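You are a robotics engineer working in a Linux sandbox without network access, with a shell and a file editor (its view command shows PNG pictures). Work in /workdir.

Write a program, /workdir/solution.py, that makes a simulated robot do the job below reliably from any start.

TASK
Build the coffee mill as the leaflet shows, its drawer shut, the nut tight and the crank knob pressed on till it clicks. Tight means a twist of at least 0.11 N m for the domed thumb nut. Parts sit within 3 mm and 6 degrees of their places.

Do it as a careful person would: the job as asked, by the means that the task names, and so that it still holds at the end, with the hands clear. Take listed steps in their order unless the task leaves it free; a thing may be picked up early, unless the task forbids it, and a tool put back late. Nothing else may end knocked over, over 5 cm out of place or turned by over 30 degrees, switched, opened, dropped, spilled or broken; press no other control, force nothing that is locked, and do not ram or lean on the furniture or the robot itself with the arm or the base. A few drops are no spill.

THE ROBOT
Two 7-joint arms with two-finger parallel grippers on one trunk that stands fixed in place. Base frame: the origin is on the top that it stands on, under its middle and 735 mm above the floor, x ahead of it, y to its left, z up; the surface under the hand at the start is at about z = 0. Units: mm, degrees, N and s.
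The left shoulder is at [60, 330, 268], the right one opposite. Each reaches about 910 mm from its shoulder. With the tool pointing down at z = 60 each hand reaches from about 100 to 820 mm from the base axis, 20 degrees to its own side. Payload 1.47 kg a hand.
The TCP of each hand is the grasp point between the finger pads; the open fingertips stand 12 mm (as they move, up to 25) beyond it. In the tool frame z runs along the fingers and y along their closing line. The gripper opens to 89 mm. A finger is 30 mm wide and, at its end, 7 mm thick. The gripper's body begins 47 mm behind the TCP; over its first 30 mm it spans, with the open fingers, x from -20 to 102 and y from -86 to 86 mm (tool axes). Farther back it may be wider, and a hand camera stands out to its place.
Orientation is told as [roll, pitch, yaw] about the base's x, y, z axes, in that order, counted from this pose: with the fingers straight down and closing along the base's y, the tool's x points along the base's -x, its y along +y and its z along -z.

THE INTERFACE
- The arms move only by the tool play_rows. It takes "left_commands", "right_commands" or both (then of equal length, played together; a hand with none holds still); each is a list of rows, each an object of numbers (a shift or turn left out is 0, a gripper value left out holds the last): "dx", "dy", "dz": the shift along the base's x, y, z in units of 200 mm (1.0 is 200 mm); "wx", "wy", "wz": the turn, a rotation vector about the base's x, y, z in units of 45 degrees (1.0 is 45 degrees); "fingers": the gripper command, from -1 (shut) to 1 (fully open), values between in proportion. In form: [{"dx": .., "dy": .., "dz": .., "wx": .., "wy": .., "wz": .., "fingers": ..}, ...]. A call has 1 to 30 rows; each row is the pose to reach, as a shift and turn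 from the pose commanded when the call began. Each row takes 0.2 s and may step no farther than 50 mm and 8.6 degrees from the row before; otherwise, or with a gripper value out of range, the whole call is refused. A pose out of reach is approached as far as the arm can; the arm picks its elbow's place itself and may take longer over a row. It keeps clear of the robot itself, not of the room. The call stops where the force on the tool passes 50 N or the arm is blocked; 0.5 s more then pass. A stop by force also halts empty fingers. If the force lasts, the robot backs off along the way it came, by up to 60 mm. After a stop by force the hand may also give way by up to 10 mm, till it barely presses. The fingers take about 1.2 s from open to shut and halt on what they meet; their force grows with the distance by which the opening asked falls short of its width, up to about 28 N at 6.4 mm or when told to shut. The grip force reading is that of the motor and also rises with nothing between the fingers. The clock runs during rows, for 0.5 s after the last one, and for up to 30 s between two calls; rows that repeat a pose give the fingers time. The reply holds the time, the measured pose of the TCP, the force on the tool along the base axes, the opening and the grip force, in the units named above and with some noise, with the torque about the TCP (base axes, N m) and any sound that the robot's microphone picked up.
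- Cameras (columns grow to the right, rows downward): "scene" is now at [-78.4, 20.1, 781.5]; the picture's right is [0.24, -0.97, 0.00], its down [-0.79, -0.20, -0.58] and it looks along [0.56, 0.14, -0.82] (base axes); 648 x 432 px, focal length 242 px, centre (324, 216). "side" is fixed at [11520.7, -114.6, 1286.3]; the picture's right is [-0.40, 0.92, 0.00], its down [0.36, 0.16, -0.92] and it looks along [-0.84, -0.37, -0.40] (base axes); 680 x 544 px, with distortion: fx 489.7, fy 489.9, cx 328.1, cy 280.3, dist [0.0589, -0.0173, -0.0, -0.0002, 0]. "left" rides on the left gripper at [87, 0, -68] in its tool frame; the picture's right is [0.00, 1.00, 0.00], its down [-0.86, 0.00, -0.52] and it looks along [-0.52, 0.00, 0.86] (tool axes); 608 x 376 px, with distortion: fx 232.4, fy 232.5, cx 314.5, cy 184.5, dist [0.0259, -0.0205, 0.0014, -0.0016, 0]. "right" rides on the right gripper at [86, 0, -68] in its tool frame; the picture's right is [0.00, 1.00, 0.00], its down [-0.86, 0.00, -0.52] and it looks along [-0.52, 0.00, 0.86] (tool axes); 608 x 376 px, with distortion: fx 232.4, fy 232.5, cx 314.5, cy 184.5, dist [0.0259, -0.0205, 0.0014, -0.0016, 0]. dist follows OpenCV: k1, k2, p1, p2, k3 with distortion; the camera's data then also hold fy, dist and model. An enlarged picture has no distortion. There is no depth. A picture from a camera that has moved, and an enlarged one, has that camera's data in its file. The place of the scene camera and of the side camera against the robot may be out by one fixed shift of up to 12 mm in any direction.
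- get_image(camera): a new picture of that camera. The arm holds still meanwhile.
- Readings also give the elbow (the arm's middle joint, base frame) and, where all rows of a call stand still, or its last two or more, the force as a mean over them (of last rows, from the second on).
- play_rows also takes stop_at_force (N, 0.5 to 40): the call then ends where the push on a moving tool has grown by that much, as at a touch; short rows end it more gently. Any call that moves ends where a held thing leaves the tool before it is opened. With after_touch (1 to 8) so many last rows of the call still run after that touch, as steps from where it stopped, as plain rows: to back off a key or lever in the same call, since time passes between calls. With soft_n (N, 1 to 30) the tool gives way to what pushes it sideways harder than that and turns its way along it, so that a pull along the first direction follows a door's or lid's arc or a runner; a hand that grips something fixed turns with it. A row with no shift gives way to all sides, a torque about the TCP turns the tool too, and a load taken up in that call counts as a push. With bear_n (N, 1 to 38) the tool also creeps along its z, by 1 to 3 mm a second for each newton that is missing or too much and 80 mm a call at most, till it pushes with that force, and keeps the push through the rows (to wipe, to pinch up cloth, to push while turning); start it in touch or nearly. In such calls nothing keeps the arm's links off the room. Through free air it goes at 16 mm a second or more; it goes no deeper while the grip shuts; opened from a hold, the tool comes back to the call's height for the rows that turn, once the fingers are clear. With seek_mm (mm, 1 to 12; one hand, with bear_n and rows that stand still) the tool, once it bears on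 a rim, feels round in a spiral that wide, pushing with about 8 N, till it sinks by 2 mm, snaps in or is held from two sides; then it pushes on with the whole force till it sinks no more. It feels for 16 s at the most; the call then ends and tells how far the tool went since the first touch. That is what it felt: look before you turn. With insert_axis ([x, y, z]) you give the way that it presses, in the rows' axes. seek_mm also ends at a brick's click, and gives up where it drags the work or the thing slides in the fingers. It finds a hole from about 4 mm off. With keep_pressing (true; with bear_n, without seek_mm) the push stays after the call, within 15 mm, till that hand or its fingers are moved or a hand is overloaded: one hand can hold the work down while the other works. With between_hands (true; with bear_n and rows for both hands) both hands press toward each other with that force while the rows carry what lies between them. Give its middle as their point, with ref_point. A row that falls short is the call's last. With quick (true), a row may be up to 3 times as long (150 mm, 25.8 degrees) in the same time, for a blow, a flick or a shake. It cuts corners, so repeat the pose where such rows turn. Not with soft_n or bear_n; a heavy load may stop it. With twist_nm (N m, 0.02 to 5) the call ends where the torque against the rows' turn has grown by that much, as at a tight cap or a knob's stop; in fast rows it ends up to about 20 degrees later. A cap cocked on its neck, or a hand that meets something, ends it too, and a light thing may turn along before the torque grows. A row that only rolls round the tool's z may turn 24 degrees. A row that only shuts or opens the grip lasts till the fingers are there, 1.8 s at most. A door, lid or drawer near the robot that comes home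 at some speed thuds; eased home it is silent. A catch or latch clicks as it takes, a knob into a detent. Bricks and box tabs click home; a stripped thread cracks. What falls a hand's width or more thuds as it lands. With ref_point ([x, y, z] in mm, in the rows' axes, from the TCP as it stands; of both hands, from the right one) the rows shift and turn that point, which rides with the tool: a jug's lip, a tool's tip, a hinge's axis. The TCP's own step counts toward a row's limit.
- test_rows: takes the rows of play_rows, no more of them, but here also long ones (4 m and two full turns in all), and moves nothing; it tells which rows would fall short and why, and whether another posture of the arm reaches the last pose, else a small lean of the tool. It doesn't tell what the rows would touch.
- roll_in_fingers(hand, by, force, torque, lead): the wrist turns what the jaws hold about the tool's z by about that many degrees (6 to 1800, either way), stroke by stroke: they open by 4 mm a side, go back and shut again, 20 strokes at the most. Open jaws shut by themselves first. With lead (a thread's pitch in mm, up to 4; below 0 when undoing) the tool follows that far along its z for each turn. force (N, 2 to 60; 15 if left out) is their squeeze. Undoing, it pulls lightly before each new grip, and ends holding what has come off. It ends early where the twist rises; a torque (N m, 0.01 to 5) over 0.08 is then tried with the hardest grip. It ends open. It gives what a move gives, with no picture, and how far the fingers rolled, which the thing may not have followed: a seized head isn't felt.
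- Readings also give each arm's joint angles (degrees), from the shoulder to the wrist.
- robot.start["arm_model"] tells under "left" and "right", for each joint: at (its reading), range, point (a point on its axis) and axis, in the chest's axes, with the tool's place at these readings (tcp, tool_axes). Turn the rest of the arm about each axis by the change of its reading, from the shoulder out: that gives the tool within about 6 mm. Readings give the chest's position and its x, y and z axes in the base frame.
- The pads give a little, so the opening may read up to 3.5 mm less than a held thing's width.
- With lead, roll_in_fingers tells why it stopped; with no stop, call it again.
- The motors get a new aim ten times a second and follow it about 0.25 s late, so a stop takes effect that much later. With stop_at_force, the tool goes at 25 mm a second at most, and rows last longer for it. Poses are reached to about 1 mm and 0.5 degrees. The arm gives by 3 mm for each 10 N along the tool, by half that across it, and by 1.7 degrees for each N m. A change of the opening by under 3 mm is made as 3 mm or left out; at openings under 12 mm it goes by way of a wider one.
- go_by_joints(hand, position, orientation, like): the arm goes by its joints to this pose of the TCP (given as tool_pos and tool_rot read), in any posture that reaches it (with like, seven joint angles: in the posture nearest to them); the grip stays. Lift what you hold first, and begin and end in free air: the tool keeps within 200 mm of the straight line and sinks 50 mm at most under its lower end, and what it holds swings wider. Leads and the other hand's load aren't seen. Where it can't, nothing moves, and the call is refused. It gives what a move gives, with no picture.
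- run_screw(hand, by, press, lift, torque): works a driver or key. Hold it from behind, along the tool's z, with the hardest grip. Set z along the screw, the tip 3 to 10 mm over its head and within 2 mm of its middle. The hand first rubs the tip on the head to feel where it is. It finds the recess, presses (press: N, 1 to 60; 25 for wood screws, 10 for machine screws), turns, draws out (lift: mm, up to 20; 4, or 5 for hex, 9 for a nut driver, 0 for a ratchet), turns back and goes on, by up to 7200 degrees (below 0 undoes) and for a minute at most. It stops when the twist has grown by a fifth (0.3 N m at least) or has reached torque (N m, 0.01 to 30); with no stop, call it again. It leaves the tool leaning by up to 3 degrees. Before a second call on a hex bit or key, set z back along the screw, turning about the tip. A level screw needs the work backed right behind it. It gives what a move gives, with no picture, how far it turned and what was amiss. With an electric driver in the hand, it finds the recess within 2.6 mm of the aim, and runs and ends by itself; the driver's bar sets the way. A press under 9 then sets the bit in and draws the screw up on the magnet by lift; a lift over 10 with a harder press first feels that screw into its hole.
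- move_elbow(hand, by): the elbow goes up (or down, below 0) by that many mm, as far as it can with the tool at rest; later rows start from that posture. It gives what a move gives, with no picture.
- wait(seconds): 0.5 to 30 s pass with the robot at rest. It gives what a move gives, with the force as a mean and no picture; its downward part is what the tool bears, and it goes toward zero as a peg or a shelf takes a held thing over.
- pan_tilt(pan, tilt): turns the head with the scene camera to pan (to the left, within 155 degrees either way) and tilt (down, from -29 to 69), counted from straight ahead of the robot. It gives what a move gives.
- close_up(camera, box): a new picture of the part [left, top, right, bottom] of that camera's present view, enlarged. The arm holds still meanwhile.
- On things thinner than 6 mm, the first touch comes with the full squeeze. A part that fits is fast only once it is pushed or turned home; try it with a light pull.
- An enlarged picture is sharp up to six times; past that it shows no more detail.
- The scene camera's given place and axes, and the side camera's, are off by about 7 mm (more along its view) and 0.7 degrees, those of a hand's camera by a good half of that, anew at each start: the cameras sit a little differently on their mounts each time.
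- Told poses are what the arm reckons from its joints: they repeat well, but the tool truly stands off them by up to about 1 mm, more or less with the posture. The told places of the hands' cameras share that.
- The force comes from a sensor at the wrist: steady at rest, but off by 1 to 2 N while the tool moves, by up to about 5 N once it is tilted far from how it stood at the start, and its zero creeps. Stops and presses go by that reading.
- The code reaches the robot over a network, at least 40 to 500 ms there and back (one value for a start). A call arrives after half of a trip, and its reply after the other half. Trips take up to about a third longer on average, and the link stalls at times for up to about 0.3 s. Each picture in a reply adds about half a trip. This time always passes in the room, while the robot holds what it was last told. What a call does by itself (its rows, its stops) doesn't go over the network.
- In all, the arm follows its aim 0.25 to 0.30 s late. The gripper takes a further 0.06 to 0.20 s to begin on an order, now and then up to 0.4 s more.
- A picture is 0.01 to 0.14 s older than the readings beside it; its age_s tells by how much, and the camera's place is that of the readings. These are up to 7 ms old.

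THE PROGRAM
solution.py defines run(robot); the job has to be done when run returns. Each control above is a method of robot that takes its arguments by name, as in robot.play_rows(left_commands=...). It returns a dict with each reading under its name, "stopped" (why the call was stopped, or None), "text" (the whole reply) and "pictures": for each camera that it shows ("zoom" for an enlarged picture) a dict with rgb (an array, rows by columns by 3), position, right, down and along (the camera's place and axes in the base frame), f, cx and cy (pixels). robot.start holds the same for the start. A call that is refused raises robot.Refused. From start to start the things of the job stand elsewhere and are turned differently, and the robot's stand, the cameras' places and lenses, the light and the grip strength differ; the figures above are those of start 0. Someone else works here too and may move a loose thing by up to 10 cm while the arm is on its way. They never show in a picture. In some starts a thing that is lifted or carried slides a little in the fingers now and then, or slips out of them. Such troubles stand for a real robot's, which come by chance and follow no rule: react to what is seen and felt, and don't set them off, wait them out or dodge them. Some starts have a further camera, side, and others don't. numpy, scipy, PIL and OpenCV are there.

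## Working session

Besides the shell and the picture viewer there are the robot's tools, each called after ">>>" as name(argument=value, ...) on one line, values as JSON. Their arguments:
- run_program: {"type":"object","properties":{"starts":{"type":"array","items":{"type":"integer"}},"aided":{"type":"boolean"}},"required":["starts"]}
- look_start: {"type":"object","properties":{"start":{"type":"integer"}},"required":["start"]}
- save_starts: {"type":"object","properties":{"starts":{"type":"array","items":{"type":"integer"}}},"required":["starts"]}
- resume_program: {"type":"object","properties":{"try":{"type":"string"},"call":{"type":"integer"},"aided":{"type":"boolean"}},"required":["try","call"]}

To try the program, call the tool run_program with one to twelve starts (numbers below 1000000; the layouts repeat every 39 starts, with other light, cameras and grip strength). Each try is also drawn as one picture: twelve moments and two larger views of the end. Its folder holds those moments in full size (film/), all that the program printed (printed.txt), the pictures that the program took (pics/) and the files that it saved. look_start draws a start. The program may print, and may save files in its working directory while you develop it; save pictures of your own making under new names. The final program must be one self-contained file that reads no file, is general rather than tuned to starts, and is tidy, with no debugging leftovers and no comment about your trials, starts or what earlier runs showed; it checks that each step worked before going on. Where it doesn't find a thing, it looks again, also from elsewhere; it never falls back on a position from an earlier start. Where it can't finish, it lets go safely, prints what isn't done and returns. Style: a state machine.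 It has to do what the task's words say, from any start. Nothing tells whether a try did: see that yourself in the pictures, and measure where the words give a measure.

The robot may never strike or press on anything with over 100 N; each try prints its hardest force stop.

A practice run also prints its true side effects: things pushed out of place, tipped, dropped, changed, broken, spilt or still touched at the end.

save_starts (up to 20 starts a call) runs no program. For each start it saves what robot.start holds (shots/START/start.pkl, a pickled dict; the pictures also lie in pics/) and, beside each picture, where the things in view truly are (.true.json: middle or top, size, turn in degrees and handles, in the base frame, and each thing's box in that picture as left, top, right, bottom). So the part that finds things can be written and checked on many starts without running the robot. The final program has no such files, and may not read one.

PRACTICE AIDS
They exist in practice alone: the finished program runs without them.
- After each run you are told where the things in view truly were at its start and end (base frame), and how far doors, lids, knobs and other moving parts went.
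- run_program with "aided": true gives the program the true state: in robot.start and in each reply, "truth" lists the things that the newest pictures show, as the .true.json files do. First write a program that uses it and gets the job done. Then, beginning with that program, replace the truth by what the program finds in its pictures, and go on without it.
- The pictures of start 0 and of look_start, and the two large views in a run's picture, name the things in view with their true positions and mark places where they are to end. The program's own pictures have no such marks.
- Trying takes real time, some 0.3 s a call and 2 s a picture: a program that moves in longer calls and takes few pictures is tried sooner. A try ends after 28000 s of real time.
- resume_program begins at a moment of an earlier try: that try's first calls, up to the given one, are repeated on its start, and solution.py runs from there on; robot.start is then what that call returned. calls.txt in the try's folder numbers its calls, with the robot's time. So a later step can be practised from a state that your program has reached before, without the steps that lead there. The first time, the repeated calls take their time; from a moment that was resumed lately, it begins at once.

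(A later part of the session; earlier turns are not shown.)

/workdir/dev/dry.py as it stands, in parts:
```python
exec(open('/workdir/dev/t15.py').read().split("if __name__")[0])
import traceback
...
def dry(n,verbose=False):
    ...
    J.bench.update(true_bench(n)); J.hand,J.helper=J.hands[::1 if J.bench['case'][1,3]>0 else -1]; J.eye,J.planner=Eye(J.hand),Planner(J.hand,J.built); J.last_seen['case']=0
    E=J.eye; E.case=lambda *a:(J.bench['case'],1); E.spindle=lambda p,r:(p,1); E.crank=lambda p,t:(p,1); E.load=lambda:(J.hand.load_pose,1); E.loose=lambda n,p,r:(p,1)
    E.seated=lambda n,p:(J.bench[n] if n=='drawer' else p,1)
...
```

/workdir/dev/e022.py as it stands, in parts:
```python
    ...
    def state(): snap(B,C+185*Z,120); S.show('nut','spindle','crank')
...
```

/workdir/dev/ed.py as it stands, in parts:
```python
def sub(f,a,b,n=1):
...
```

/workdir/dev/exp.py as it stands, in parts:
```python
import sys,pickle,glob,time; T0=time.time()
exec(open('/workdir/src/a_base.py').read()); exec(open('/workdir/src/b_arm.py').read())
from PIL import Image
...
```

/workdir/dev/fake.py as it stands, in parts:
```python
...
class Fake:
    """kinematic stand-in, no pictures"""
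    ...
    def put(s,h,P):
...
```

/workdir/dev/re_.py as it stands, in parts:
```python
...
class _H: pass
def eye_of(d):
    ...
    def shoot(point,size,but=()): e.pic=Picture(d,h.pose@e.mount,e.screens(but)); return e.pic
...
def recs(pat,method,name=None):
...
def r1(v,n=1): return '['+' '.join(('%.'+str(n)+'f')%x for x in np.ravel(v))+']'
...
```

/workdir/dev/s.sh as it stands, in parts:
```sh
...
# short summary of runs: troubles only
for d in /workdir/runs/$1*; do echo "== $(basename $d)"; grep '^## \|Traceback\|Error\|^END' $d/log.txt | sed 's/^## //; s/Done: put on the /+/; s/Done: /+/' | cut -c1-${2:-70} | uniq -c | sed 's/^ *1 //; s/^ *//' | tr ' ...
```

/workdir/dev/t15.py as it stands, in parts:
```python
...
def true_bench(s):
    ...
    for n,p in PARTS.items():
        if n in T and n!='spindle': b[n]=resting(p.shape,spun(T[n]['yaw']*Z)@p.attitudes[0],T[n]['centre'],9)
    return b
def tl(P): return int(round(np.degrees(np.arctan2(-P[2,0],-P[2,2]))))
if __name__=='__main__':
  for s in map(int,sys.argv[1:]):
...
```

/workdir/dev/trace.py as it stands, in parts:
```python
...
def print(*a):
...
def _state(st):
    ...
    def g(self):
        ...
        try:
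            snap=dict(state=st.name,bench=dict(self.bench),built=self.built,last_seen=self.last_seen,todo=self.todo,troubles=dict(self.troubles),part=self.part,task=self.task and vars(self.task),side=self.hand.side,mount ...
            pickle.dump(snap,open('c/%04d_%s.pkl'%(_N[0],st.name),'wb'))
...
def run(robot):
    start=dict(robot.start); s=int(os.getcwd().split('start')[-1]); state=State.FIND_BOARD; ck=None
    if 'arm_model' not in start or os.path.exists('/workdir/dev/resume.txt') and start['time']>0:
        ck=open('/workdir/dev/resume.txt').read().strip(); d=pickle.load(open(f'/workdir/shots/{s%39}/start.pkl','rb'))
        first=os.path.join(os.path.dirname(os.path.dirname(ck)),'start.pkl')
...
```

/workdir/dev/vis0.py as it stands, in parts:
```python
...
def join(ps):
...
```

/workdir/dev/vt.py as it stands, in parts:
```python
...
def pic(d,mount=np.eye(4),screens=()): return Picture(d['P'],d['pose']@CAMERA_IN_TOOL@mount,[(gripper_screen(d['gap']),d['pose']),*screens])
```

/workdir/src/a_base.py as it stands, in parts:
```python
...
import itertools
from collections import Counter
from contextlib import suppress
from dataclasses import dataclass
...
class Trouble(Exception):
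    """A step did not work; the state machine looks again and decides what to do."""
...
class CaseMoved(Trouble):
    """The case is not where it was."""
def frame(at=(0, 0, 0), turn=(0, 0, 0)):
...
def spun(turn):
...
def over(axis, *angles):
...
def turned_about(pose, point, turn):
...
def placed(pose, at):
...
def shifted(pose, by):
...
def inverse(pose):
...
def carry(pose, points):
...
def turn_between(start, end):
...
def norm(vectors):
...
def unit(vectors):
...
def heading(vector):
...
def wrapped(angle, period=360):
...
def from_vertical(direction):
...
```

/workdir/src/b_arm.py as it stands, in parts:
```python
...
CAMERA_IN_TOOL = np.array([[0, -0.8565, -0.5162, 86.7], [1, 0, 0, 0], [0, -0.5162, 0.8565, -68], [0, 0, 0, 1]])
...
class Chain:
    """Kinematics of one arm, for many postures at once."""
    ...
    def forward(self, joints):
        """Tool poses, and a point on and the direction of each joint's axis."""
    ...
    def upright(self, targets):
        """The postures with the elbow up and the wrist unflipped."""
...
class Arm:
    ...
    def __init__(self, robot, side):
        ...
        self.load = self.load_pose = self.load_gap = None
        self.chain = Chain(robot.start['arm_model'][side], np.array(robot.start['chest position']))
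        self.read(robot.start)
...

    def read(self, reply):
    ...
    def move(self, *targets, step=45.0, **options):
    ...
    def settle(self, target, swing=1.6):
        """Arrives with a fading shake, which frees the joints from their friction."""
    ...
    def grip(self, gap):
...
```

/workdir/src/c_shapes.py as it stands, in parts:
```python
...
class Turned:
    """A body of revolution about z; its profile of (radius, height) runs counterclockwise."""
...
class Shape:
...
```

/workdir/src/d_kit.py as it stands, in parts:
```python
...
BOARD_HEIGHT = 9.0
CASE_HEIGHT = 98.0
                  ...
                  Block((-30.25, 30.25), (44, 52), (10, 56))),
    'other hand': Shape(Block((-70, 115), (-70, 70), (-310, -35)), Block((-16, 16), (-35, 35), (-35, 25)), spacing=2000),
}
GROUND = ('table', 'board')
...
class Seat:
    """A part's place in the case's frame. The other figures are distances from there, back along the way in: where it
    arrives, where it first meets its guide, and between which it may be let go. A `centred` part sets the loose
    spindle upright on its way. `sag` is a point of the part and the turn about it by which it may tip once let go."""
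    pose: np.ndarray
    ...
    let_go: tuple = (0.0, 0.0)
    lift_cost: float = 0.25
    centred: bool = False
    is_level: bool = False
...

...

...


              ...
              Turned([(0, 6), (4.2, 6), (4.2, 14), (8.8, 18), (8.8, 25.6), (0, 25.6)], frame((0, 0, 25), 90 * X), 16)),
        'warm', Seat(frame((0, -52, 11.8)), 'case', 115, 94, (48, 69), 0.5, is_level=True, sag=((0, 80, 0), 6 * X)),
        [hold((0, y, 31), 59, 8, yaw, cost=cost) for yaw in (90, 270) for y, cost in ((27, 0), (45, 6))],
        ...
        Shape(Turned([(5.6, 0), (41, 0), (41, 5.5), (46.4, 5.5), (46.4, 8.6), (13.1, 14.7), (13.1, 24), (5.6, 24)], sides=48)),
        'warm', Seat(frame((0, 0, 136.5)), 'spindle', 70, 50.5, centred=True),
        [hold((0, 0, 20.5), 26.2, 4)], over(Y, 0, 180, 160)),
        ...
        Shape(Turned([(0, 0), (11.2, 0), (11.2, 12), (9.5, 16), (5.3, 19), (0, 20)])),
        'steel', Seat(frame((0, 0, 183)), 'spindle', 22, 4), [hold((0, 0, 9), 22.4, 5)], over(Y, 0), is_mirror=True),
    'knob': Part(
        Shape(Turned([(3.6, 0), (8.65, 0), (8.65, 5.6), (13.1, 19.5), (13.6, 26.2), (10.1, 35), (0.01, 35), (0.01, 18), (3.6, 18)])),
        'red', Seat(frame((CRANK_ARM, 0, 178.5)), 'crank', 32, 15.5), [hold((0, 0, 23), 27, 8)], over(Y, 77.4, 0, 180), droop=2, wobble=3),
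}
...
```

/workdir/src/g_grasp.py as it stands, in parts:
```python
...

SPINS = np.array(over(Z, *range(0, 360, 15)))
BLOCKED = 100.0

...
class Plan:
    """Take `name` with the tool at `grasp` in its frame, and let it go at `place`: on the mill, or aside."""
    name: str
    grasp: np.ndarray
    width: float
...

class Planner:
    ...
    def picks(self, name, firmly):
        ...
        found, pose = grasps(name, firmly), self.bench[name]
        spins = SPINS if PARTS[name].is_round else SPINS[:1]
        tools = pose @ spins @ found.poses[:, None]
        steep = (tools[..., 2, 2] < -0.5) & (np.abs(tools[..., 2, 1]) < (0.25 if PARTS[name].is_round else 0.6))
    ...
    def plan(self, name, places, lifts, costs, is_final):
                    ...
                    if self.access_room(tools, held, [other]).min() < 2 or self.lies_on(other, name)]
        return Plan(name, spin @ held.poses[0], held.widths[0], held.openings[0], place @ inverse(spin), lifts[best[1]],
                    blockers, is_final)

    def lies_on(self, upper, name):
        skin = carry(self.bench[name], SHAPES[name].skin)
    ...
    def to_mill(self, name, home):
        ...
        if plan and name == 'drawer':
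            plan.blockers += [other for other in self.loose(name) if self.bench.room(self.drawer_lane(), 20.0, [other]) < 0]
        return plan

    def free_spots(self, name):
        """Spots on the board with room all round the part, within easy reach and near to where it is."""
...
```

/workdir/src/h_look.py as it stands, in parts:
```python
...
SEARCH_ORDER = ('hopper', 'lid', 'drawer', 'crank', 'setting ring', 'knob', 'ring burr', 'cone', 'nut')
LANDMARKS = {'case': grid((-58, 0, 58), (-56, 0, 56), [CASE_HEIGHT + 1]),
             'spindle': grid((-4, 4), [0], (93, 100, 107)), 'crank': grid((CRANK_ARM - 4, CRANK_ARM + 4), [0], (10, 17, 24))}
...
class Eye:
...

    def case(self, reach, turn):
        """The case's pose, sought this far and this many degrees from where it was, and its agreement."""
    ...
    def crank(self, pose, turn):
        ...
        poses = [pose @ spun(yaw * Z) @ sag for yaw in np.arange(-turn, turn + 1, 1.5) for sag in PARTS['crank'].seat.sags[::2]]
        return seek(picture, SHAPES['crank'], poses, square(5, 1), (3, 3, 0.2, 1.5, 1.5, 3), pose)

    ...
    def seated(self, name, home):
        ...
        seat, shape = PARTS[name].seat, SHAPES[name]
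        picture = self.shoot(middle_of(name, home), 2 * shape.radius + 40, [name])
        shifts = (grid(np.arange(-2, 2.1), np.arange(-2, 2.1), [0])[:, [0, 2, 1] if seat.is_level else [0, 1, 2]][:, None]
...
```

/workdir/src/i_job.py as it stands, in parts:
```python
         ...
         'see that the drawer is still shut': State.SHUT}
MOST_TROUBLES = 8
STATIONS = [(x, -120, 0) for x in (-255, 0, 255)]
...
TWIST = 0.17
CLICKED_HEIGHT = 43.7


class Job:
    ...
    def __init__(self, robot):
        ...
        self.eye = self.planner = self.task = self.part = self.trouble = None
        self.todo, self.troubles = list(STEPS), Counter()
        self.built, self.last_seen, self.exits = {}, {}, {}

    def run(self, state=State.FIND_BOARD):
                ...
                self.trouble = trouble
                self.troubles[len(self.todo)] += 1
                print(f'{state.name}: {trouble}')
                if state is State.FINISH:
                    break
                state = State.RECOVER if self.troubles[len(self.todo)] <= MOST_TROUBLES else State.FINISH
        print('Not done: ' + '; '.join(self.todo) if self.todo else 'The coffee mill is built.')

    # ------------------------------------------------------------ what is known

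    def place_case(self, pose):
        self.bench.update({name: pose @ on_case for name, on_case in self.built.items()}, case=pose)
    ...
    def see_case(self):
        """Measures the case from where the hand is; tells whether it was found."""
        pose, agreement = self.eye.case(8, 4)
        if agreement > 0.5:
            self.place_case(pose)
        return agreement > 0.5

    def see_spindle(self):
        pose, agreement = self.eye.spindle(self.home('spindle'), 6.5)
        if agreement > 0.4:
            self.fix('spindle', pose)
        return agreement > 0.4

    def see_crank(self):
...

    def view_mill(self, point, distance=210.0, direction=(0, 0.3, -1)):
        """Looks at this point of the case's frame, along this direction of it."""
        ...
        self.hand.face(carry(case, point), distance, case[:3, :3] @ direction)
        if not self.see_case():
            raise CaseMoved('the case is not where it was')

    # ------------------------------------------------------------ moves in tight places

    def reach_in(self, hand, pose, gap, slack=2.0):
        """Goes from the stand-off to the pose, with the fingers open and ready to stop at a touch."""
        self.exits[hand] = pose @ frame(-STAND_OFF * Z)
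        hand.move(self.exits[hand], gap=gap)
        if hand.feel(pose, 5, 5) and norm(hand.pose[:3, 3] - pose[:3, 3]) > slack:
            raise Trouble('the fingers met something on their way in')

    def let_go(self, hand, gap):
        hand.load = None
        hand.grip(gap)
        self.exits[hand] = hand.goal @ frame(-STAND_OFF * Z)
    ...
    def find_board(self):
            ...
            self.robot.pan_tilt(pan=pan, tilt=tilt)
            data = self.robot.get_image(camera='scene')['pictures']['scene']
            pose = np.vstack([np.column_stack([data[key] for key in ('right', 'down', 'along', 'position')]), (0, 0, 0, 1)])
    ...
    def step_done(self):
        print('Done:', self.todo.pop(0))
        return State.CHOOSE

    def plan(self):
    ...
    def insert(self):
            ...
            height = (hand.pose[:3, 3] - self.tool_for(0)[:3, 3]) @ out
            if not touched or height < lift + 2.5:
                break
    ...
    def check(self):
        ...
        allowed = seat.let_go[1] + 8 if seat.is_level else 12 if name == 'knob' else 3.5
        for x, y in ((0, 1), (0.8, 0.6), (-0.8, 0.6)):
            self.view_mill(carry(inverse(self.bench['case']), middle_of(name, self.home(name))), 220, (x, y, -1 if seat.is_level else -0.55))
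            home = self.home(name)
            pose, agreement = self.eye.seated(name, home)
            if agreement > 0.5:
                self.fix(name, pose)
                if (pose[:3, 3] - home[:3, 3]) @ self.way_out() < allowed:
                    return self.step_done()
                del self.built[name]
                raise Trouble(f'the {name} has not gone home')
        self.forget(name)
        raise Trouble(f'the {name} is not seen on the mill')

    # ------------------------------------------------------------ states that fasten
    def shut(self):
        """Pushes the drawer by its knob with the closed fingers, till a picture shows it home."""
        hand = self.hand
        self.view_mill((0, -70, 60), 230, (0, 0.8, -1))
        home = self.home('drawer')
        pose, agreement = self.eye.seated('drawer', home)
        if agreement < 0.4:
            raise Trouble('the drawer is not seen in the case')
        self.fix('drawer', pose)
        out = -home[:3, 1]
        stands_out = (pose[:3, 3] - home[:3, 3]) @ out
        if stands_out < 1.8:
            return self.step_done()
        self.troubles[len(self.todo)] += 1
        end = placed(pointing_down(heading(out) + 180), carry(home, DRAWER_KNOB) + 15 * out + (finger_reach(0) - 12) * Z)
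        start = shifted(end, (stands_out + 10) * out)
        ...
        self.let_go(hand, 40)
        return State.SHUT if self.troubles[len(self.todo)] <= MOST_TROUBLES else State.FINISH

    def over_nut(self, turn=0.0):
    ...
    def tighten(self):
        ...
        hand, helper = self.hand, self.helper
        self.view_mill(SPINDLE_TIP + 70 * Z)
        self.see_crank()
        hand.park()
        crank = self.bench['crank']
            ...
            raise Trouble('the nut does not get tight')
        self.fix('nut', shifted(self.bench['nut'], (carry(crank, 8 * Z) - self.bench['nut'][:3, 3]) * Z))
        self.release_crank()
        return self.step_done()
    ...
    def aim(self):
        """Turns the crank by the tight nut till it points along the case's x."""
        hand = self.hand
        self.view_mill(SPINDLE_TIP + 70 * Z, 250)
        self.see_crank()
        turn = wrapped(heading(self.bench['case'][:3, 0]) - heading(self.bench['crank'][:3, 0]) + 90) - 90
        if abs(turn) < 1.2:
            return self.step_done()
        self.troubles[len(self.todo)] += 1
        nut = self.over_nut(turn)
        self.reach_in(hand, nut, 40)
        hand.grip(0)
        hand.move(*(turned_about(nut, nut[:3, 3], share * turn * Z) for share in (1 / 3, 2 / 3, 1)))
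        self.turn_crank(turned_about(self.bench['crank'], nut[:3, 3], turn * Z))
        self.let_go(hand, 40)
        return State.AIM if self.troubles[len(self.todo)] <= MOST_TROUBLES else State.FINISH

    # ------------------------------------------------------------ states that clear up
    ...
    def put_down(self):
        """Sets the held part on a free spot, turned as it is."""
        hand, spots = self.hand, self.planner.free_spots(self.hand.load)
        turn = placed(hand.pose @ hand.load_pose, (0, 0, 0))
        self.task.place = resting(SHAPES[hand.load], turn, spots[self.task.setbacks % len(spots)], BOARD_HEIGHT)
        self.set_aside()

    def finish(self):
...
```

```bash
cd /workdir && cat > dev/ck.py <<'EOF'
exec(open('/workdir/dev/t15.py').read().split("if __name__")[0])
import glob
def job_at(path):
    path=glob.glob('/workdir/runs/'+path+'*')[0]; c=pickle.load(open(path,'rb')); R=Fake.__new__(Fake)
    R.start=pickle.load(open(os.path.dirname(os.path.dirname(path))+'/start.pkl','rb')); R.state={k:v for k,v in R.start.items() if k!='pictures'}; R.rows=0; R.state['stopped']=None
    R.ch={k:Chain(R.start['arm_model'][k],np.array(R.start['chest position'])) for k in('left','right')}
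    job=Job(R); job.bench.update(c['bench']); job.built.update(c['built']); job.last_seen=c['last_seen']; job.todo=c['todo']; job.part=c['part']
    job.task=c['task'] and Plan(**c['task']); H={h.side:h for h in job.hands}; job.hand,job.helper=sorted(job.hands,key=lambda h:h.side!=c['side'])
    for k,v in c['hands'].items(): vars(H[k]).update(v); R.put(k,H[k].goal); H[k].read(R.state)
    job.eye=Eye(job.hand); job.planner=Planner(job.hand,job.built); return job
EOF
cat > /tmp/t.py <<'EOF'
exec(open('/workdir/dev/ck.py').read())
J=job_at('033_start5/c/0267_PLAN'); b=J.bench; H=J.hand; PL=J.planner
print({k:(v[:3,3].round().tolist()) for k,v in b.items()})
f,s=PL.picks('lid',False); print([(tl(p),round(c)) for p,c in zip(f.poses,f.costs)][:6])
g=grasps('lid',False)
for gi in range(len(g.poses)):
  if tl(g.poses[gi]) in(-40,-50,-60) and g.openings[gi]>40:
    tools=b['lid']@SPINS@g.poses[gi]; j,ok=H.chain.upright(tools); j2,ok2=H.chain.upright(tools@frame(-65*Z))
    for i in np.flatnonzero(ok): print(tl(g.poses[gi]),round(heading(tools[i,:3,2])),j[i].round(),H.arm_room(j[i:i+1],ok[i:i+1]).round(),H.arm_room(j2[i:i+1],ok2[i:i+1]).round(),j2[i].round(),round(tools[i,2,2],3))
EOF
python3 /tmp/t.py
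```

```text
{'table': [0.0, 0.0, 0.0], 'board': [545.0, -109.0, 9.0], 'easel': [545.0, -34.0, 9.0], 'stand': [385.0, -108.0, 9.0], 'rests': [811.0, -249.0, 9.0], 'case': [545.0, -153.0, 9.0], 'crank': [863.0, -191.0, 9.0], 'setting ring': [645.0, -334.0, 9.0], 'knob': [931.0, -293.0, 18.0], 'nut': [641.0, -213.0, 9.0], 'drawer': [545.0, -207.0, 20.0], 'spindle': [546.0, -154.0, 87.0], 'cone': [545.0, -154.0, 91.0], 'ring burr': [546.0, -153.0, 86.0], 'hopper': [546.0, -154.0, 107.0]}Traceback (most recent call last):
  File "/tmp/t.py", line 4, in <module>
    f,s=PL.picks('lid',False); print([(tl(p),round(c)) for p,c in zip(f.poses,f.costs)][:6])
        ~~~~~~~~^^^^^^^^^^^^^
  File "/workdir/src/g_grasp.py", line 96, in picks
    found, pose = grasps(name, firmly), self.bench[name]
                                        ~~~~~~~~~~^^^^^^
KeyError: 'lid'
```

```bash
cd /workdir && ls runs/033_start5/c | grep -A3 0249; sed -i "s#b=J.bench; #b=J.bench; b['lid']=frame((876.2,-48.6,9.3),(0,0,1.7)); #" /tmp/t.py; python3 /tmp/t.py | tail -n +2
```

```text
0249_CHOOSE.pkl
0249_LOCATE.pkl
0249_PLAN.pkl
0249_RECOVER.pkl
0267_CHOOSE.pkl
0267_LOCATE.pkl
0267_PLAN.pkl
[]
-40 17 [19. 80.  0. 34. -4. 26.  5.] [-7.] [29.] [19. 58.  0. 68. -6. 15.  8.] -0.766
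-40 32 [ 18.  86.   0.  23.  17.  33. -25.] [-inf] [40.] [ 18.  59.   0.  64.  27.  20. -36.] -0.766
-50 2 [ 19.  76.   0.  44. -51.  17.  61.] [-12.] [21.] [ 19.  57.   0.  69. -70.  14.  81.] -0.643
-50 17 [ 18.  74.   0.  52. -15.   4.  16.] [-inf] [-inf] [ 14.  57.   0.  74. -50.  -2.  49.] -0.643
-50 32 [ 20.  75.   0.  47.  47.  12. -54.] [-inf] [-inf] [ 20.  57.   0.  70.  69.   9. -76.] -0.643
-50 47 [ 16.  80.   0.  35.  52.  30. -69.] [4.] [45.] [ 14.  59.   0.  64.  66.  27. -86.] -0.643
-60 -13 [ 24.  79.   0.  38. -77.  33.  95.] [-21.] [-29.] [ 27.  60.   0.  65. -88.  34. 111.] -0.5
-60 2 [ 18.  75.   0.  46. -90.  14.  98.] [-10.] [13.] [  21.   57.    0.   71. -110.   17.  120.] -0.5
-60 17 [ 22.  77.   0.  55.  22. -13. -19.] [-inf] [-inf] [ 21.  60.   0.  84.  10. -24.  -7.] -0.5
-60 32 [ 21.  76.   0.  45.  92.   9. -97.] [-inf] [-inf] [  19.   57.    0.   70.  118.   12. -125.] -0.5
-60 47 [ 16.  77.   0.  43.  82.  27. -97.] [1.] [41.] [  13.   58.    0.   69.   94.   29. -113.] -0.5
```

```bash
cd /workdir && cat > /tmp/t.py <<'EOF'
exec(open('/workdir/dev/t15.py').read().split("if __name__")[0])
ims=[]
for s in (0,1,5,9):
    R=Fake(s); d=R.start['pictures']['scene']
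    pose=np.vstack([np.column_stack([d[k] for k in ('right','down','along','position')]),(0,0,0,1)]); pic=Picture(d,pose)
    im=cv2.resize(d['rgb'][...,::-1].copy(),None,fx=1,fy=1)
    for side in ('left','right'):
        c=R.ch[side]; j=np.array([R.start[side+'_joint angles']]); _,points,axes=c.forward(j)
        elbow, wrist, flange = points[:, 3], points[:, 4], points[:, 6]
        forearm = axes[:, 4] * ((elbow - wrist) * axes[:, 4]).sum(1, keepdims=True)
        cs=np.vstack([wrist + share * forearm for share in np.linspace(0, 1, 8)] + [elbow, flange, flange + 60 * axes[:, 6]])
        for p in cs:
            z=carry(inverse(pose),p)[2]
            if z>80:
                v=unit(p-pose[:3,3]); a=unit(np.cross(v,Z)); b=np.cross(v,a); ring=np.array([p+58*(np.cos(t)*a+np.sin(t)*b) for t in np.linspace(0,6.28,30)])
                cv2.polylines(im,[pic.project(ring).round().astype(np.int32)],True,(0,0,255),1,cv2.LINE_AA)
    ims.append(im)
cv2.imwrite('/tmp/a.png',np.vstack([np.hstack(ims[:2]),np.hstack(ims[2:])]))
EOF
python3 /tmp/t.py
```

```text
(no output)
```

View /tmp/a.png

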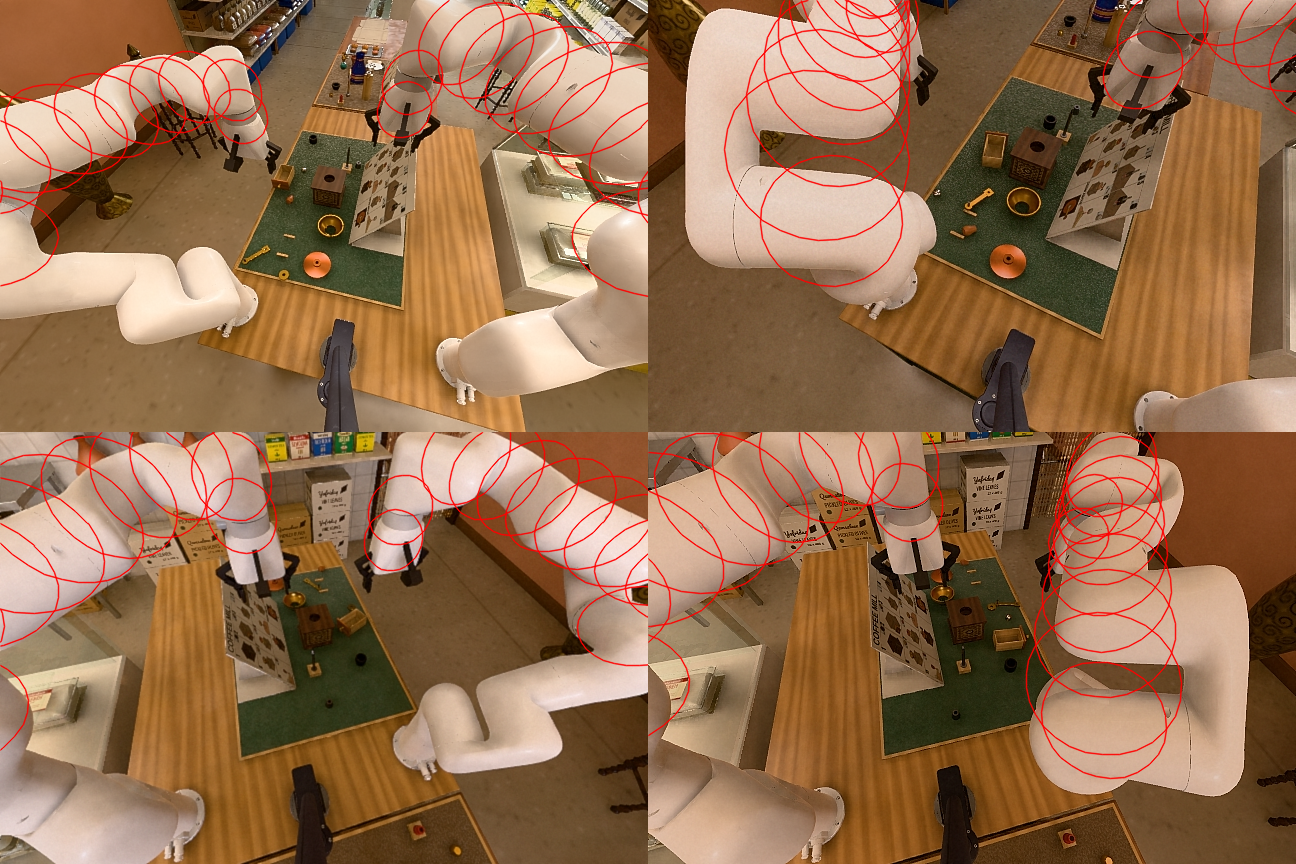

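```bash
cd /workdir && cat > /tmp/t.py <<'EOF'
exec(open('/workdir/dev/re_.py').read())
rows=[]
M=np.array([(x,y,99) for x in(-58,-29,0,29,58) for y in (-56,-28,0,28,56) if abs(x)==58 or abs(y)==56])
for d in recs('03[23]*','case'):
    e=eye_of(d); pic=e.shoot(0,0,['case']); pose,a=d['out']; sh=pic.shows(carry(d['bench']['case'],M)).mean()
    T=d['truth'].get('case')
    if T: rows.append((sh,a,norm((middle_of('case',pose)-T['centre'])[:2]),from_vertical(pic.pose[:3,3]-carry(pose,98*Z)),d['id'],d['load']))
rows.sort(key=lambda r:r[0]); print(len(rows))
for r in rows:
    if r[0]<0.6 or r[2]>2.3 or r[1]<0.7: print('share %.2f agr %.2f err %.1f slant %.0f %s %s'%r)
EOF
python3 /tmp/t.py
```

```text
181
share 0.00 agr 0.00 err 1.0 slant 29 033_0:087 knob
share 0.12 agr 1.00 err 2.2 slant 30 033_0:095 None
share 0.12 agr 0.65 err 4.6 slant 20 033_1:076 knob
share 0.19 agr 0.88 err 1.1 slant 11 032_0:050 crank
share 0.19 agr 0.89 err 1.9 slant 13 032_2:071 crank
share 0.19 agr 0.90 err 0.9 slant 11 033_0:073 crank
share 0.31 agr 0.92 err 0.4 slant 12 032_5:048 lid
share 0.31 agr 0.85 err 2.0 slant 5 033_1:068 nut
share 0.38 agr 0.92 err 1.1 slant 5 032_0:038 lid
share 0.38 agr 0.94 err 2.0 slant 42 032_0:052 None
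share 0.38 agr 0.89 err 1.7 slant 5 032_1:053 lid
share 0.38 agr 0.96 err 3.2 slant 42 032_1:067 None
share 0.38 agr 0.80 err 5.3 slant 41 032_1:151 None
share 0.38 agr 0.98 err 3.6 slant 42 032_2:073 None
share 0.38 agr 0.91 err 1.1 slant 5 033_0:049 lid
share 0.38 agr 0.95 err 2.0 slant 42 033_0:075 None
share 0.38 agr 0.70 err 4.0 slant 17 033_0:091 knob
share 0.38 agr 0.75 err 3.2 slant 42 033_0:093 None
share 0.38 agr 0.86 err 1.0 slant 5 033_1:040 lid
share 0.38 agr 0.93 err 2.7 slant 42 033_1:064 None
share 0.38 agr 0.86 err 3.5 slant 42 033_1:078 None
share 0.44 agr 0.84 err 1.6 slant 1 032_1:065 crank
share 0.44 agr 0.85 err 1.4 slant 1 032_1:139 nut
share 0.44 agr 0.88 err 1.4 slant 4 032_1:142 nut
share 0.44 agr 0.86 err 1.6 slant 4 032_1:145 nut
share 0.44 agr 0.86 err 1.5 slant 1 032_1:149 nut
share 0.44 agr 0.91 err 1.7 slant 0 032_2:065 setting ring
share 0.44 agr 0.84 err 0.7 slant 1 032_5:054 setting ring
share 0.44 agr 0.91 err 2.2 slant 43 032_5:062 None
share 0.44 agr 0.89 err 0.6 slant 41 032_5:068 None
share 0.44 agr 0.94 err 0.7 slant 1 033_0:079 nut
share 0.44 agr 0.99 err 1.7 slant 40 033_0:081 None
share 0.44 agr 0.86 err 1.5 slant 1 033_1:052 crank
share 0.44 agr 0.78 err 1.3 slant 2 033_1:058 crank
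share 0.44 agr 0.73 err 2.0 slant 0 033_1:062 crank
share 0.44 agr 0.84 err 1.8 slant 40 033_1:070 None
share 0.50 agr 0.84 err 1.5 slant 1 033_1:055 crank
share 0.56 agr 0.88 err 2.3 slant 0 032_1:059 setting ring
share 0.56 agr 0.93 err 1.1 slant 55 033_1:084 None
share 0.69 agr 0.92 err 2.5 slant 52 032_1:049 None
share 0.69 agr 0.97 err 2.4 slant 44 032_1:061 None
share 0.69 agr 0.98 err 3.2 slant 46 032_2:061 None
share 0.69 agr 0.97 err 2.5 slant 44 032_2:067 None
share 0.75 agr 0.98 err 2.5 slant 55 032_2:032 None
share 0.75 agr 0.97 err 2.9 slant 52 032_2:055 None
share 0.75 agr 0.83 err 2.5 slant 12 033_1:072 None
share 0.75 agr 0.86 err 2.4 slant 13 033_1:082 None
share 0.94 agr 0.94 err 2.5 slant 2 032_1:048 hopper
share 0.94 agr 0.98 err 2.8 slant 51 032_2:037 None
share 0.94 agr 0.96 err 2.6 slant 57 032_2:043 None
share 0.94 agr 0.96 err 2.6 slant 57 032_2:048 None
share 0.94 agr 0.99 err 2.7 slant 2 032_2:052 hopper
share 0.94 agr 1.00 err 2.5 slant 1 032_2:054 hopper
share 1.00 agr 0.98 err 2.5 slant 12 032_2:047 ring burr
```

```bash
cd /workdir && awk '/^TIGHTEN/{p=1} p' runs/033_start1/log.txt | grep '^  P\|roll\|^[A-Z]' | cut -c1-150; grep -h -B1 'P[0-9]* crank crank' runs/032_*/log.txt | cut -c1-150; cat > /tmp/t.py <<'EOF'
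exec(open('/workdir/dev/re_.py').read())
for r in ('032_start0','032_start1','032_start2','032_start5','033_start0','033_start1','033_start2','033_start5'):
    d=list(recs(r,'case'))[-1]; m=inverse(CAMERA_IN_TOOL)@d['mount']; print(r,r1(m[:3,3]),r1(turn_between(np.eye(4),m),2))
EOF
python3 /tmp/t.py
```

```text
TIGHTEN nut call 498 t862 real 1675 cpu 111
  P72 case case 0.83 [556.4 153.6 9.0] y179.9 t0.0  | err [2.4 0.8 0.0] true y-180.0 t0 0.5s
  P73 crank crank 0.87 [552.2 152.2 179.6] y179.4 t10.2  | err [1.1 0.8 -0.9] true y180.0 t11 0.6s
    516 l roll t962 [551.9 152.2 218.5] [0 0 -0] F [-0.5 0.2 -0.6] g 34.0  fingers rolled: 1060.0 strokes: 7
    517 l roll t1022 [551.5 151.4 215.1] [1 0 -0] F [-0.3 0.3 -0.8] g 34.0  fingers rolled: 900.0 strokes: 6
    518 l roll t1067 [552.9 151.0 213.1] [-1 -0 176] F [-0.4 0.2 -0.7] g 33.3 the twist at the wrist rose to the torque asked for fingers rolled: 231.
CHOOSE nut call 526 t1081 real 2178 cpu 114
PLAN nut call 526 t1081 real 2178 cpu 114
PICK knob call 526 t1081 real 2182 cpu 117
  P74 loose knob 0.98 [289.4 212.5 17.4] y141.5 t77.3  | err [2.1 -0.8 0.3] true y-128.0 t77 0.6s
ALIGN knob call 535 t1102 real 2202 cpu 118
  P75 load knob 0.96 [470.7 153.5 237.1] y-119.3 t9.5 moved [-0.0 -0.1 -0.2] [1.1 0.7 -0.6] | err [0.8 0.0 -1.7] true y-32.0 t9 1.5s
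  P76 case case 0.65 [552.0 156.9 9.0] y-176.1 t0.0  | err [-2.0 4.2 0.0] true y-180.0 t0 0.5s
  P77 crank crank 0.87 [551.1 153.1 178.0] y178.3 t1.2  | err [1.3 1.3 -0.3] true y178.0 t2 0.6s
INSERT knob call 544 t1120 real 2232 cpu 122
CHECK knob call 549 t1130 real 2252 cpu 122
  P78 case case 0.86 [555.3 156.0 9.0] y-179.8 t0.0  | err [1.3 3.2 0.0] true y-180.0 t0 0.5s
  P79 seated knob 0.89 [473.3 160.1 185.5] y175.3 t3.9  | err [1.1 4.8 1.0] true y-39.0 t3 0.4s
CHOOSE knob call 554 t1135 real 2263 cpu 123
CLICK knob call 554 t1135 real 2263 cpu 123
CHOOSE knob call 562 t1160 real 2303 cpu 123
AIM knob call 562 t1160 real 2303 cpu 123
  P80 case case 0.85 [555.9 153.4 9.0] y180.0 t0.0  | err [1.9 0.7 0.0] true y-180.0 t0 0.4s
  P81 crank crank 0.85 [551.8 152.8 178.1] y177.8 t0.7  | err [1.4 1.4 1.0] true y179.0 t2 0.5s
AIM knob call 577 t1185 real 2337 cpu 125
  P82 case case 0.86 [556.3 153.5 9.0] y-179.9 t0.0  | err [2.3 0.8 0.0] true y-180.0 t0 0.4s
  P83 crank crank 0.81 [552.1 154.3 177.9] y-179.1 t1.0  | err [1.3 0.8 -0.2] true y-178.0 t2 0.5s
CHOOSE knob call 582 t1189 real 2345 cpu 126
SHUT knob call 582 t1189 real 2345 cpu 126
  P84 case case 0.93 [555.0 153.3 9.0] y179.7 t0.0  | err [1.0 0.5 0.0] true y-180.0 t0 0.4s
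  P85 seated drawer 0.82 [555.5 206.5 21.2] y180.0 t1.1  | err [1.4 0.9 1.3] true y-180.0 t0 0.4s
CHOOSE knob call 587 t1195 real 2353 cpu 127
FINISH knob call 587 t1195 real 2353 cpu 127
END t1202 real 2356 cpu 127
  P70 case case 0.91 [545.4 -151.5 9.0] y0.7 t0.1  | err [-0.7 -1.7 -0.0] true y1.0 t0 0.6s
  P71 crank crank 0.89 [545.4 -149.1 179.7] y-174.8 t8.1  | err [0.7 -0.1 -0.2] true y-175.0 t10 0.7s
032_start0 [0.3 2.2 -1.0] [-0.14 0.08 0.15]
032_start1 [5.0 1.9 1.6] [0.44 -0.11 -0.04]
032_start2 [-3.5 2.6 1.7] [-0.35 -0.09 -0.01]
032_start5 [3.1 2.2 -4.5] [-0.11 -0.07 -0.15]
033_start0 [0.3 2.2 -1.0] [-0.17 0.07 0.16]
033_start1 [5.0 1.8 1.6] [0.43 -0.09 -0.02]
033_start2 [-3.5 2.6 1.7] [-0.37 -0.08 -0.00]
033_start5 [3.1 2.2 -4.5] [-0.10 -0.09 -0.16]
```

```bash
cd /workdir && cat > /tmp/e.py <<'EOF'
exec(open('/workdir/dev/ed.py').read())
# seat tolerance
sub('d_kit.py','''    arrives, where it first meets its guide, and between which it may be let go. A `centred` part sets the loose
    spindle upright on its way. `sag` is a point of the part and the turn about it by which it may tip once let go."""''',
'''    arrives, where it first meets its guide, between which it may be let go, and within which it is past all that could
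    catch it. A `centred` part sets the loose spindle upright on its way. `sag` is a point of the part and the turn about
    it by which it may tip once let go."""''')
sub('d_kit.py',"    lift_cost: float = 0.25\n","    past: float = 5.0\n    lift_cost: float = 0.25\n")
sub('d_kit.py',"115, 94, (48, 69), 0.5, is_level","115, 94, (48, 69), lift_cost=0.5, is_level")
sub('d_kit.py',"'spindle', 70, 50.5, centred=True)","'spindle', 70, 50.5, past=3, centred=True)")
sub('d_kit.py',"'spindle', 22, 4), [hold","'spindle', 22, 4, past=2.5), [hold")
sub('d_kit.py',"'crank', 32, 15.5), [hold","'crank', 32, 15.5, past=8), [hold")
sub('i_job.py',"height < lift + 2.5:","height < lift + seat.past:")
sub('d_kit.py',"""    'other hand': Shape(""","""    'finished mill': Shape(Turned([(0, 0), (50, 0), (50, 160), (20, 205), (0, 205)], sides=8), spacing=2000),
    'other hand': Shape(""")
# case in view
sub('h_look.py',"LANDMARKS = {'case': grid((-58, 0, 58), (-56, 0, 56), [CASE_HEIGHT + 1]),","LANDMARKS = {'case': np.array([(29 * x, 28 * y, CASE_HEIGHT + 1) for x, y in grid(range(-2, 3), range(-2, 3)) if 2 in (abs(x), abs(y))]),")
sub('h_look.py','''    def case(self, reach, turn):''','''    def sees_case(self):
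        """Whether enough of the case's top is in view to measure it."""
        view = Picture(self.lens, self.hand.pose @ self.mount, self.screens(['case']))
        return view.shows(carry(self.bench['case'], LANDMARKS['case'])).mean() > 0.3

    def case(self, reach, turn):''')
sub('i_job.py','''        """Measures the case from where the hand is; tells whether it was found."""
        pose, agreement = self.eye.case(8, 4)
        if agreement > 0.5:
            self.place_case(pose)
        return agreement > 0.5
''','''        """Measures the case from where the hand is, if it shows from there."""
        if self.eye.sees_case():
            pose, agreement = self.eye.case(8, 4)
            if agreement < 0.5:
                raise CaseMoved('the case is not where it was')
            self.place_case(pose)
''')
sub('i_job.py','''        if agreement > 0.4:
            self.fix('spindle', pose)
        return agreement > 0.4
''','''        if agreement < 0.4:
            raise Trouble('the spindle is not seen in the case')
        self.fix('spindle', pose)
''')
sub('i_job.py','''        if not self.see_case():
            raise CaseMoved('the case is not where it was')
        if seat.guide == 'spindle' and not self.see_spindle():
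            raise Trouble('the spindle is not seen in the case')
''','''        self.see_case()
        if seat.guide == 'spindle':
            self.see_spindle()
''')
sub('i_job.py','''        if not self.see_case():
            raise CaseMoved('the case is not where it was')
''','''        self.see_case()

    def see_seated(self, name):
        """Looks at a part on the mill, from up to three sides. Gives how far it stands out of its home, or None."""
        seat = PARTS[name].seat
        middle = carry(inverse(self.bench['case']), middle_of(name, self.home(name)))
        for x, y in ((0, 1), (0.8, 0.6), (-0.8, 0.6)):
            self.view_mill(middle + 50 * seat.is_level * seat.back, 230, (x, y, -1.2 if seat.is_level else -0.55))
            home = self.home(name)
            pose, agreement = self.eye.seated(name, home)
            if agreement > 0.5:
                self.fix(name, pose)
                return carry(inverse(home), pose[:3, 3]) @ seat.back
        return None
''')
sub('i_job.py','''        for x, y in ((0, 1), (0.8, 0.6), (-0.8, 0.6)):
            self.view_mill(carry(inverse(self.bench['case']), middle_of(name, self.home(name))), 220, (x, y, -1 if seat.is_level else -0.55))
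            home = self.home(name)
            pose, agreement = self.eye.seated(name, home)
            if agreement > 0.5:
                self.fix(name, pose)
                if (pose[:3, 3] - home[:3, 3]) @ self.way_out() < allowed:
                    return self.step_done()
                del self.built[name]
                raise Trouble(f'the {name} has not gone home')
        self.forget(name)
        raise Trouble(f'the {name} is not seen on the mill')
''','''        stands_out = self.see_seated(name)
        if stands_out is None:
            self.forget(name)
            raise Trouble(f'the {name} is not seen on the mill')
        if stands_out > allowed:
            del self.built[name]
            raise Trouble(f'the {name} has not gone home')
        return self.step_done()
''')
sub('i_job.py','''        hand = self.hand
        self.view_mill((0, -70, 60), 230, (0, 0.8, -1))
        home = self.home('drawer')
        pose, agreement = self.eye.seated('drawer', home)
        if agreement < 0.4:
            raise Trouble('the drawer is not seen in the case')
        self.fix('drawer', pose)
        out = -home[:3, 1]
        stands_out = (pose[:3, 3] - home[:3, 3]) @ out
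        if stands_out < 1.8:
            return self.step_done()
        self.troubles[len(self.todo)] += 1
''','''        hand, stands_out = self.hand, self.see_seated('drawer')
        if stands_out is None:
            raise Trouble('the drawer is not seen in the case')
        if stands_out < 1.8:
            return self.step_done()
        home = self.home('drawer')
        out = -home[:3, 1]
''')
sub('i_job.py',"        return State.SHUT if self.troubles[len(self.todo)] <= MOST_TROUBLES else State.FINISH\n","        return self.again(State.SHUT)\n")
sub('i_job.py',"        return State.AIM if self.troubles[len(self.todo)] <= MOST_TROUBLES else State.FINISH\n","        return self.again(State.AIM)\n")
sub('i_job.py','''                self.troubles[len(self.todo)] += 1
                print(f'{state.name}: {trouble}')
                if state is State.FINISH:
                    break
                state = State.RECOVER if self.troubles[len(self.todo)] <= MOST_TROUBLES else State.FINISH
        print('Not done: ' + '; '.join(self.todo) if self.todo else 'The coffee mill is built.')
''','''                print(f'{state.name}: {trouble}')
                state = None if state is State.FINISH else self.again(State.RECOVER)
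        print('Not done: ' + '; '.join(self.todo) if self.todo else 'The coffee mill is built.')

    def again(self, state):
        """Counts one more attempt at the present step; gives the state, or FINISH after too many."""
        self.attempts += 1
        return state if self.attempts <= MOST_ATTEMPTS else State.FINISH
''')
sub('i_job.py',"self.todo, self.troubles = list(STEPS), Counter()","self.todo, self.attempts = list(STEPS), 0")
sub('i_job.py',"MOST_TROUBLES = 8","MOST_ATTEMPTS = 10")
sub('a_base.py',"from collections import Counter\n","")
sub('i_job.py',"        print('Done:', self.todo.pop(0))\n","        print('Done:', self.todo.pop(0))\n        self.attempts = 0\n")
sub('/workdir/dev/trace.py',"troubles=dict(self.troubles),","")
sub('h_look.py',"picture = self.shoot(middle_of(name, home), 2 * shape.radius + 40, [name])","picture = self.shoot(middle_of(name, home @ frame(55 * seat.is_level * seat.back)), 2 * shape.radius + 40, [name])")
sub('h_look.py',"square(5, 1), (3, 3, 0.2, 1.5, 1.5, 3), pose)","square(7, 1), (3, 3, 0.2, 1.5, 1.5, 3), pose)")
# click measures first, aim centres
sub('i_job.py','''        hand = self.hand
        middle = carry(self.bench['crank'], PIN_TIP)''','''        hand = self.hand
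        self.view_crank()
        middle = carry(self.bench['crank'], PIN_TIP)''')
sub('i_job.py','''        self.view_mill(SPINDLE_TIP + 70 * Z)
        self.see_crank()
''','''        self.view_crank()
''')
sub('i_job.py','''    def see_seated(self, name):''','''    def view_crank(self):
        self.view_mill(SPINDLE_TIP + 70 * Z, 240, (0.3 * np.sin(self.attempts), 0.2, -1))
        self.see_crank()

    def see_seated(self, name):''')
sub('i_job.py',"def view_mill(self, point, distance=210.0, direction=(0, 0.3, -1)):","def view_mill(self, point, distance, direction):")
sub('i_job.py','''        """Turns the crank by the tight nut till it points along the case's x."""
        hand = self.hand
        self.view_mill(SPINDLE_TIP + 70 * Z, 250)
        self.see_crank()
        turn = wrapped(heading(self.bench['case'][:3, 0]) - heading(self.bench['crank'][:3, 0]) + 90) - 90
        if abs(turn) < 1.2:
            return self.step_done()
        self.troubles[len(self.todo)] += 1
        nut = self.over_nut(turn)
        self.reach_in(hand, nut, 40)
        hand.grip(0)
        hand.move(*(turned_about(nut, nut[:3, 3], share * turn * Z) for share in (1 / 3, 2 / 3, 1)))
        self.turn_crank(turned_about(self.bench['crank'], nut[:3, 3], turn * Z))
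''','''        """Takes the tight nut, turns the crank till it points along the case's x, and sets the spindle upright."""
        hand = self.hand
        self.view_crank()
        case, crank = self.bench['case'], self.bench['crank']
        turn = wrapped(heading(case[:3, 0]) - heading(crank[:3, 0]) + 90) - 90
        lean = (crank - case)[:3, 3] * (1, 1, 0)
        if max(abs(turn), norm(lean)) < 1.1 + 0.3 * self.attempts:
            return self.step_done()
        nut = self.over_nut(turn)
        self.reach_in(hand, nut, 40)
        hand.grip(0)
        hand.move(*(turned_about(nut, nut[:3, 3], share * turn * Z) for share in (1 / 3, 2 / 3, 1)))
        hand.settle(shifted(hand.goal, -lean - SPINDLE_PLAY * case[:3, 0]), 0.6)
        self.turn_crank(shifted(turned_about(crank, nut[:3, 3], turn * Z), -lean))
''')
sub('i_job.py',"CLICKED_HEIGHT = 43.7\n","CLICKED_HEIGHT = 43.7\nSPINDLE_PLAY = 0.8\n")
sub('i_job.py',"""        self.fix('nut', shifted(self.bench['nut'], (carry(crank, 8 * Z) - self.bench['nut'][:3, 3]) * Z))
""","""        self.fix('nut', crank @ frame(8 * Z))
""")
# put down as picked
sub('i_job.py','''        """Sets the held part on a free spot, turned as it is."""
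        hand, spots = self.hand, self.planner.free_spots(self.hand.load)
        turn = placed(hand.pose @ hand.load_pose, (0, 0, 0))
        self.task.place = resting(SHAPES[hand.load], turn, spots[self.task.setbacks % len(spots)], BOARD_HEIGHT)
        self.set_aside()
''','''        """Sets the held part on a free spot, with the hand tilted as it was when it took it."""
        hand, task = self.hand, self.task
        turn, spots = placed(task.origin @ task.grasp @ hand.load_pose, (0, 0, 0)), self.planner.free_spots(hand.load)
        places = np.array([resting(SHAPES[hand.load], spin @ turn, spots[task.setbacks % len(spots)], BOARD_HEIGHT) for spin in SPINS])
        task.place = hand.choose(places @ inverse(hand.load_pose), task.opening, self.bench.keys() - set(GROUND)) @ hand.load_pose
        self.set_aside()
''')
sub('g_grasp.py','''    """Take `name` with the tool at `grasp` in its frame, and let it go at `place`: on the mill, or aside."""
    name: str
''','''    """Take `name` at `origin` with the tool at `grasp` in its frame, and let it go at `place`: on the mill, or aside."""
    name: str
    origin: np.ndarray
''')
sub('g_grasp.py',"return Plan(name, spin @ held.poses[0],","return Plan(name, self.bench[name], spin @ held.poses[0],")
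# prefetch
sub('g_grasp.py','''    def lies_on(self''','''    def cut_off(self):
        """The loose parts that the arm could hardly reach past the finished mill."""
        self.bench['finished mill'] = self.bench['case']
        far = [name for name in self.loose('spindle') if norm((middle_of(name, self.bench[name]) - self.hand.chain.shoulder)[:2]) > 740]
        names = [name for name in far if not (self.picks(name, False)[0].costs % BLOCKED < 60).any()]
        del self.bench['finished mill']
        return names

    def lies_on(self''')
sub('g_grasp.py',"        spins = SPINS if PARTS[name].is_round else SPINS[:1]\n        tools","        spins = FINE_SPINS if PARTS[name].is_round else SPINS[:1]\n        tools")
sub('g_grasp.py',"SPINS = np.array(over(Z, *range(0, 360, 15)))\n","FINE_SPINS = np.array(over(Z, *np.arange(0, 360, 7.5)))\nSPINS = FINE_SPINS[::2]\n")
sub('g_grasp.py',"""            plan.blockers += [other for other in self.loose(name) if self.bench.room(self.drawer_lane(), 20.0, [other]) < 0]
""","""            plan.blockers += [other for other in self.loose(name) if self.bench.room(self.drawer_lane(), 20.0, [other]) < 0]
        if plan and name == 'spindle':
            plan.blockers += self.cut_off()
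""")
sub('/workdir/dev/t15.py',"b[n]=resting(p.shape,spun(T[n]['yaw']*Z)@p.attitudes[0],T[n]['centre'],9)","b[n]=resting(p.shape,spun((0 if p.is_round and n!='knob' else T[n]['yaw']-90*(n=='knob'))*Z)@p.attitudes[0],T[n]['centre'],9)")
sub('/workdir/dev/dry.py',"E.crank=lambda p,t:(p,1);","E.crank=lambda p,t:(p,1); E.sees_case=lambda:True;")
EOF
python3 /tmp/e.py; dev/build.sh; grep -h 'loose knob' runs/033_start[01]/log.txt | head -3; grep -n "'knob'" dev/load.py dev/vt.py | head
```

```text
1948 solution.py
  P85 loose knob 1.00 [502.0 295.2 17.4] y177.5 t77.3  | err [1.0 -0.0 0.3] true y-92.0 t77 0.5s
  P88 loose knob 0.85 [533.3 307.5 7.9] y-120.5 t0.3  | err [-0.6 -0.5 -1.6] true y-46.0 t0 0.5s
  P89 loose knob 0.95 [533.2 307.8 7.9] y-122.8 t0.3  | err [-0.7 -0.2 -1.6] true y-46.0 t0 0.4s
dev/load.py:4:TRUE={'grounds drawer':'drawer','mill spindle':'spindle','cone burr':'cone','ring burr':'ring burr','bean hopper':'hopper','copper hopper lid':'lid','setting ring':'setting ring','mill crank':'crank','domed thumb nut':'nut','wooden crank knob':'knob','coffee mill leaflet':'easel','inlaid mill case':'case','coffee mill board':'board'}
```

```bash
cd /workdir && (timeout 500 python3 dev/dry.py 5 24 > /tmp/d1.txt 2>&1 &  timeout 500 python3 dev/dry.py 9 3 > /tmp/d2.txt 2>&1; wait); cat /tmp/d1.txt /tmp/d2.txt
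```

```text
5 | r | draw -10^62 | [lid -50] | spin 0 | cone -40^20 | ring -40^14 | hopp -20 | lid 0 | sett 0 | cran -20n | nut -30 | [knob -46>-46] | knob 7>-70 | 79 swings 218s
24 | r | [ring 0] | [sett 0] | draw 20^55 | spin 0 | cone -30^20 | ring -40^14 | hopp -20 | lid -40 | sett 0 | cran -60 | nut -10 | [knob -48>-48] | knob 7>-70 | 78 swings 182s
9 | r | [nut 0] | draw -20^55 | spin 0 | cone -40^20 | ring -40^14 | hopp -20 | lid -30 | sett 0 | cran 0 | nut 0 | [knob -46>-46] | knob 7>-70 | 79 swings 182s
3 | r | [cran 0] | [sett 0] | [knob 3>3] | draw 0^69 | [lid -50] | spin 0 | cone -40^20 | ring -40^14 | hopp -20 | lid 0 | sett 0 | cran 0 | nut -10 | knob 7>-70 | 84 swings 201s
```

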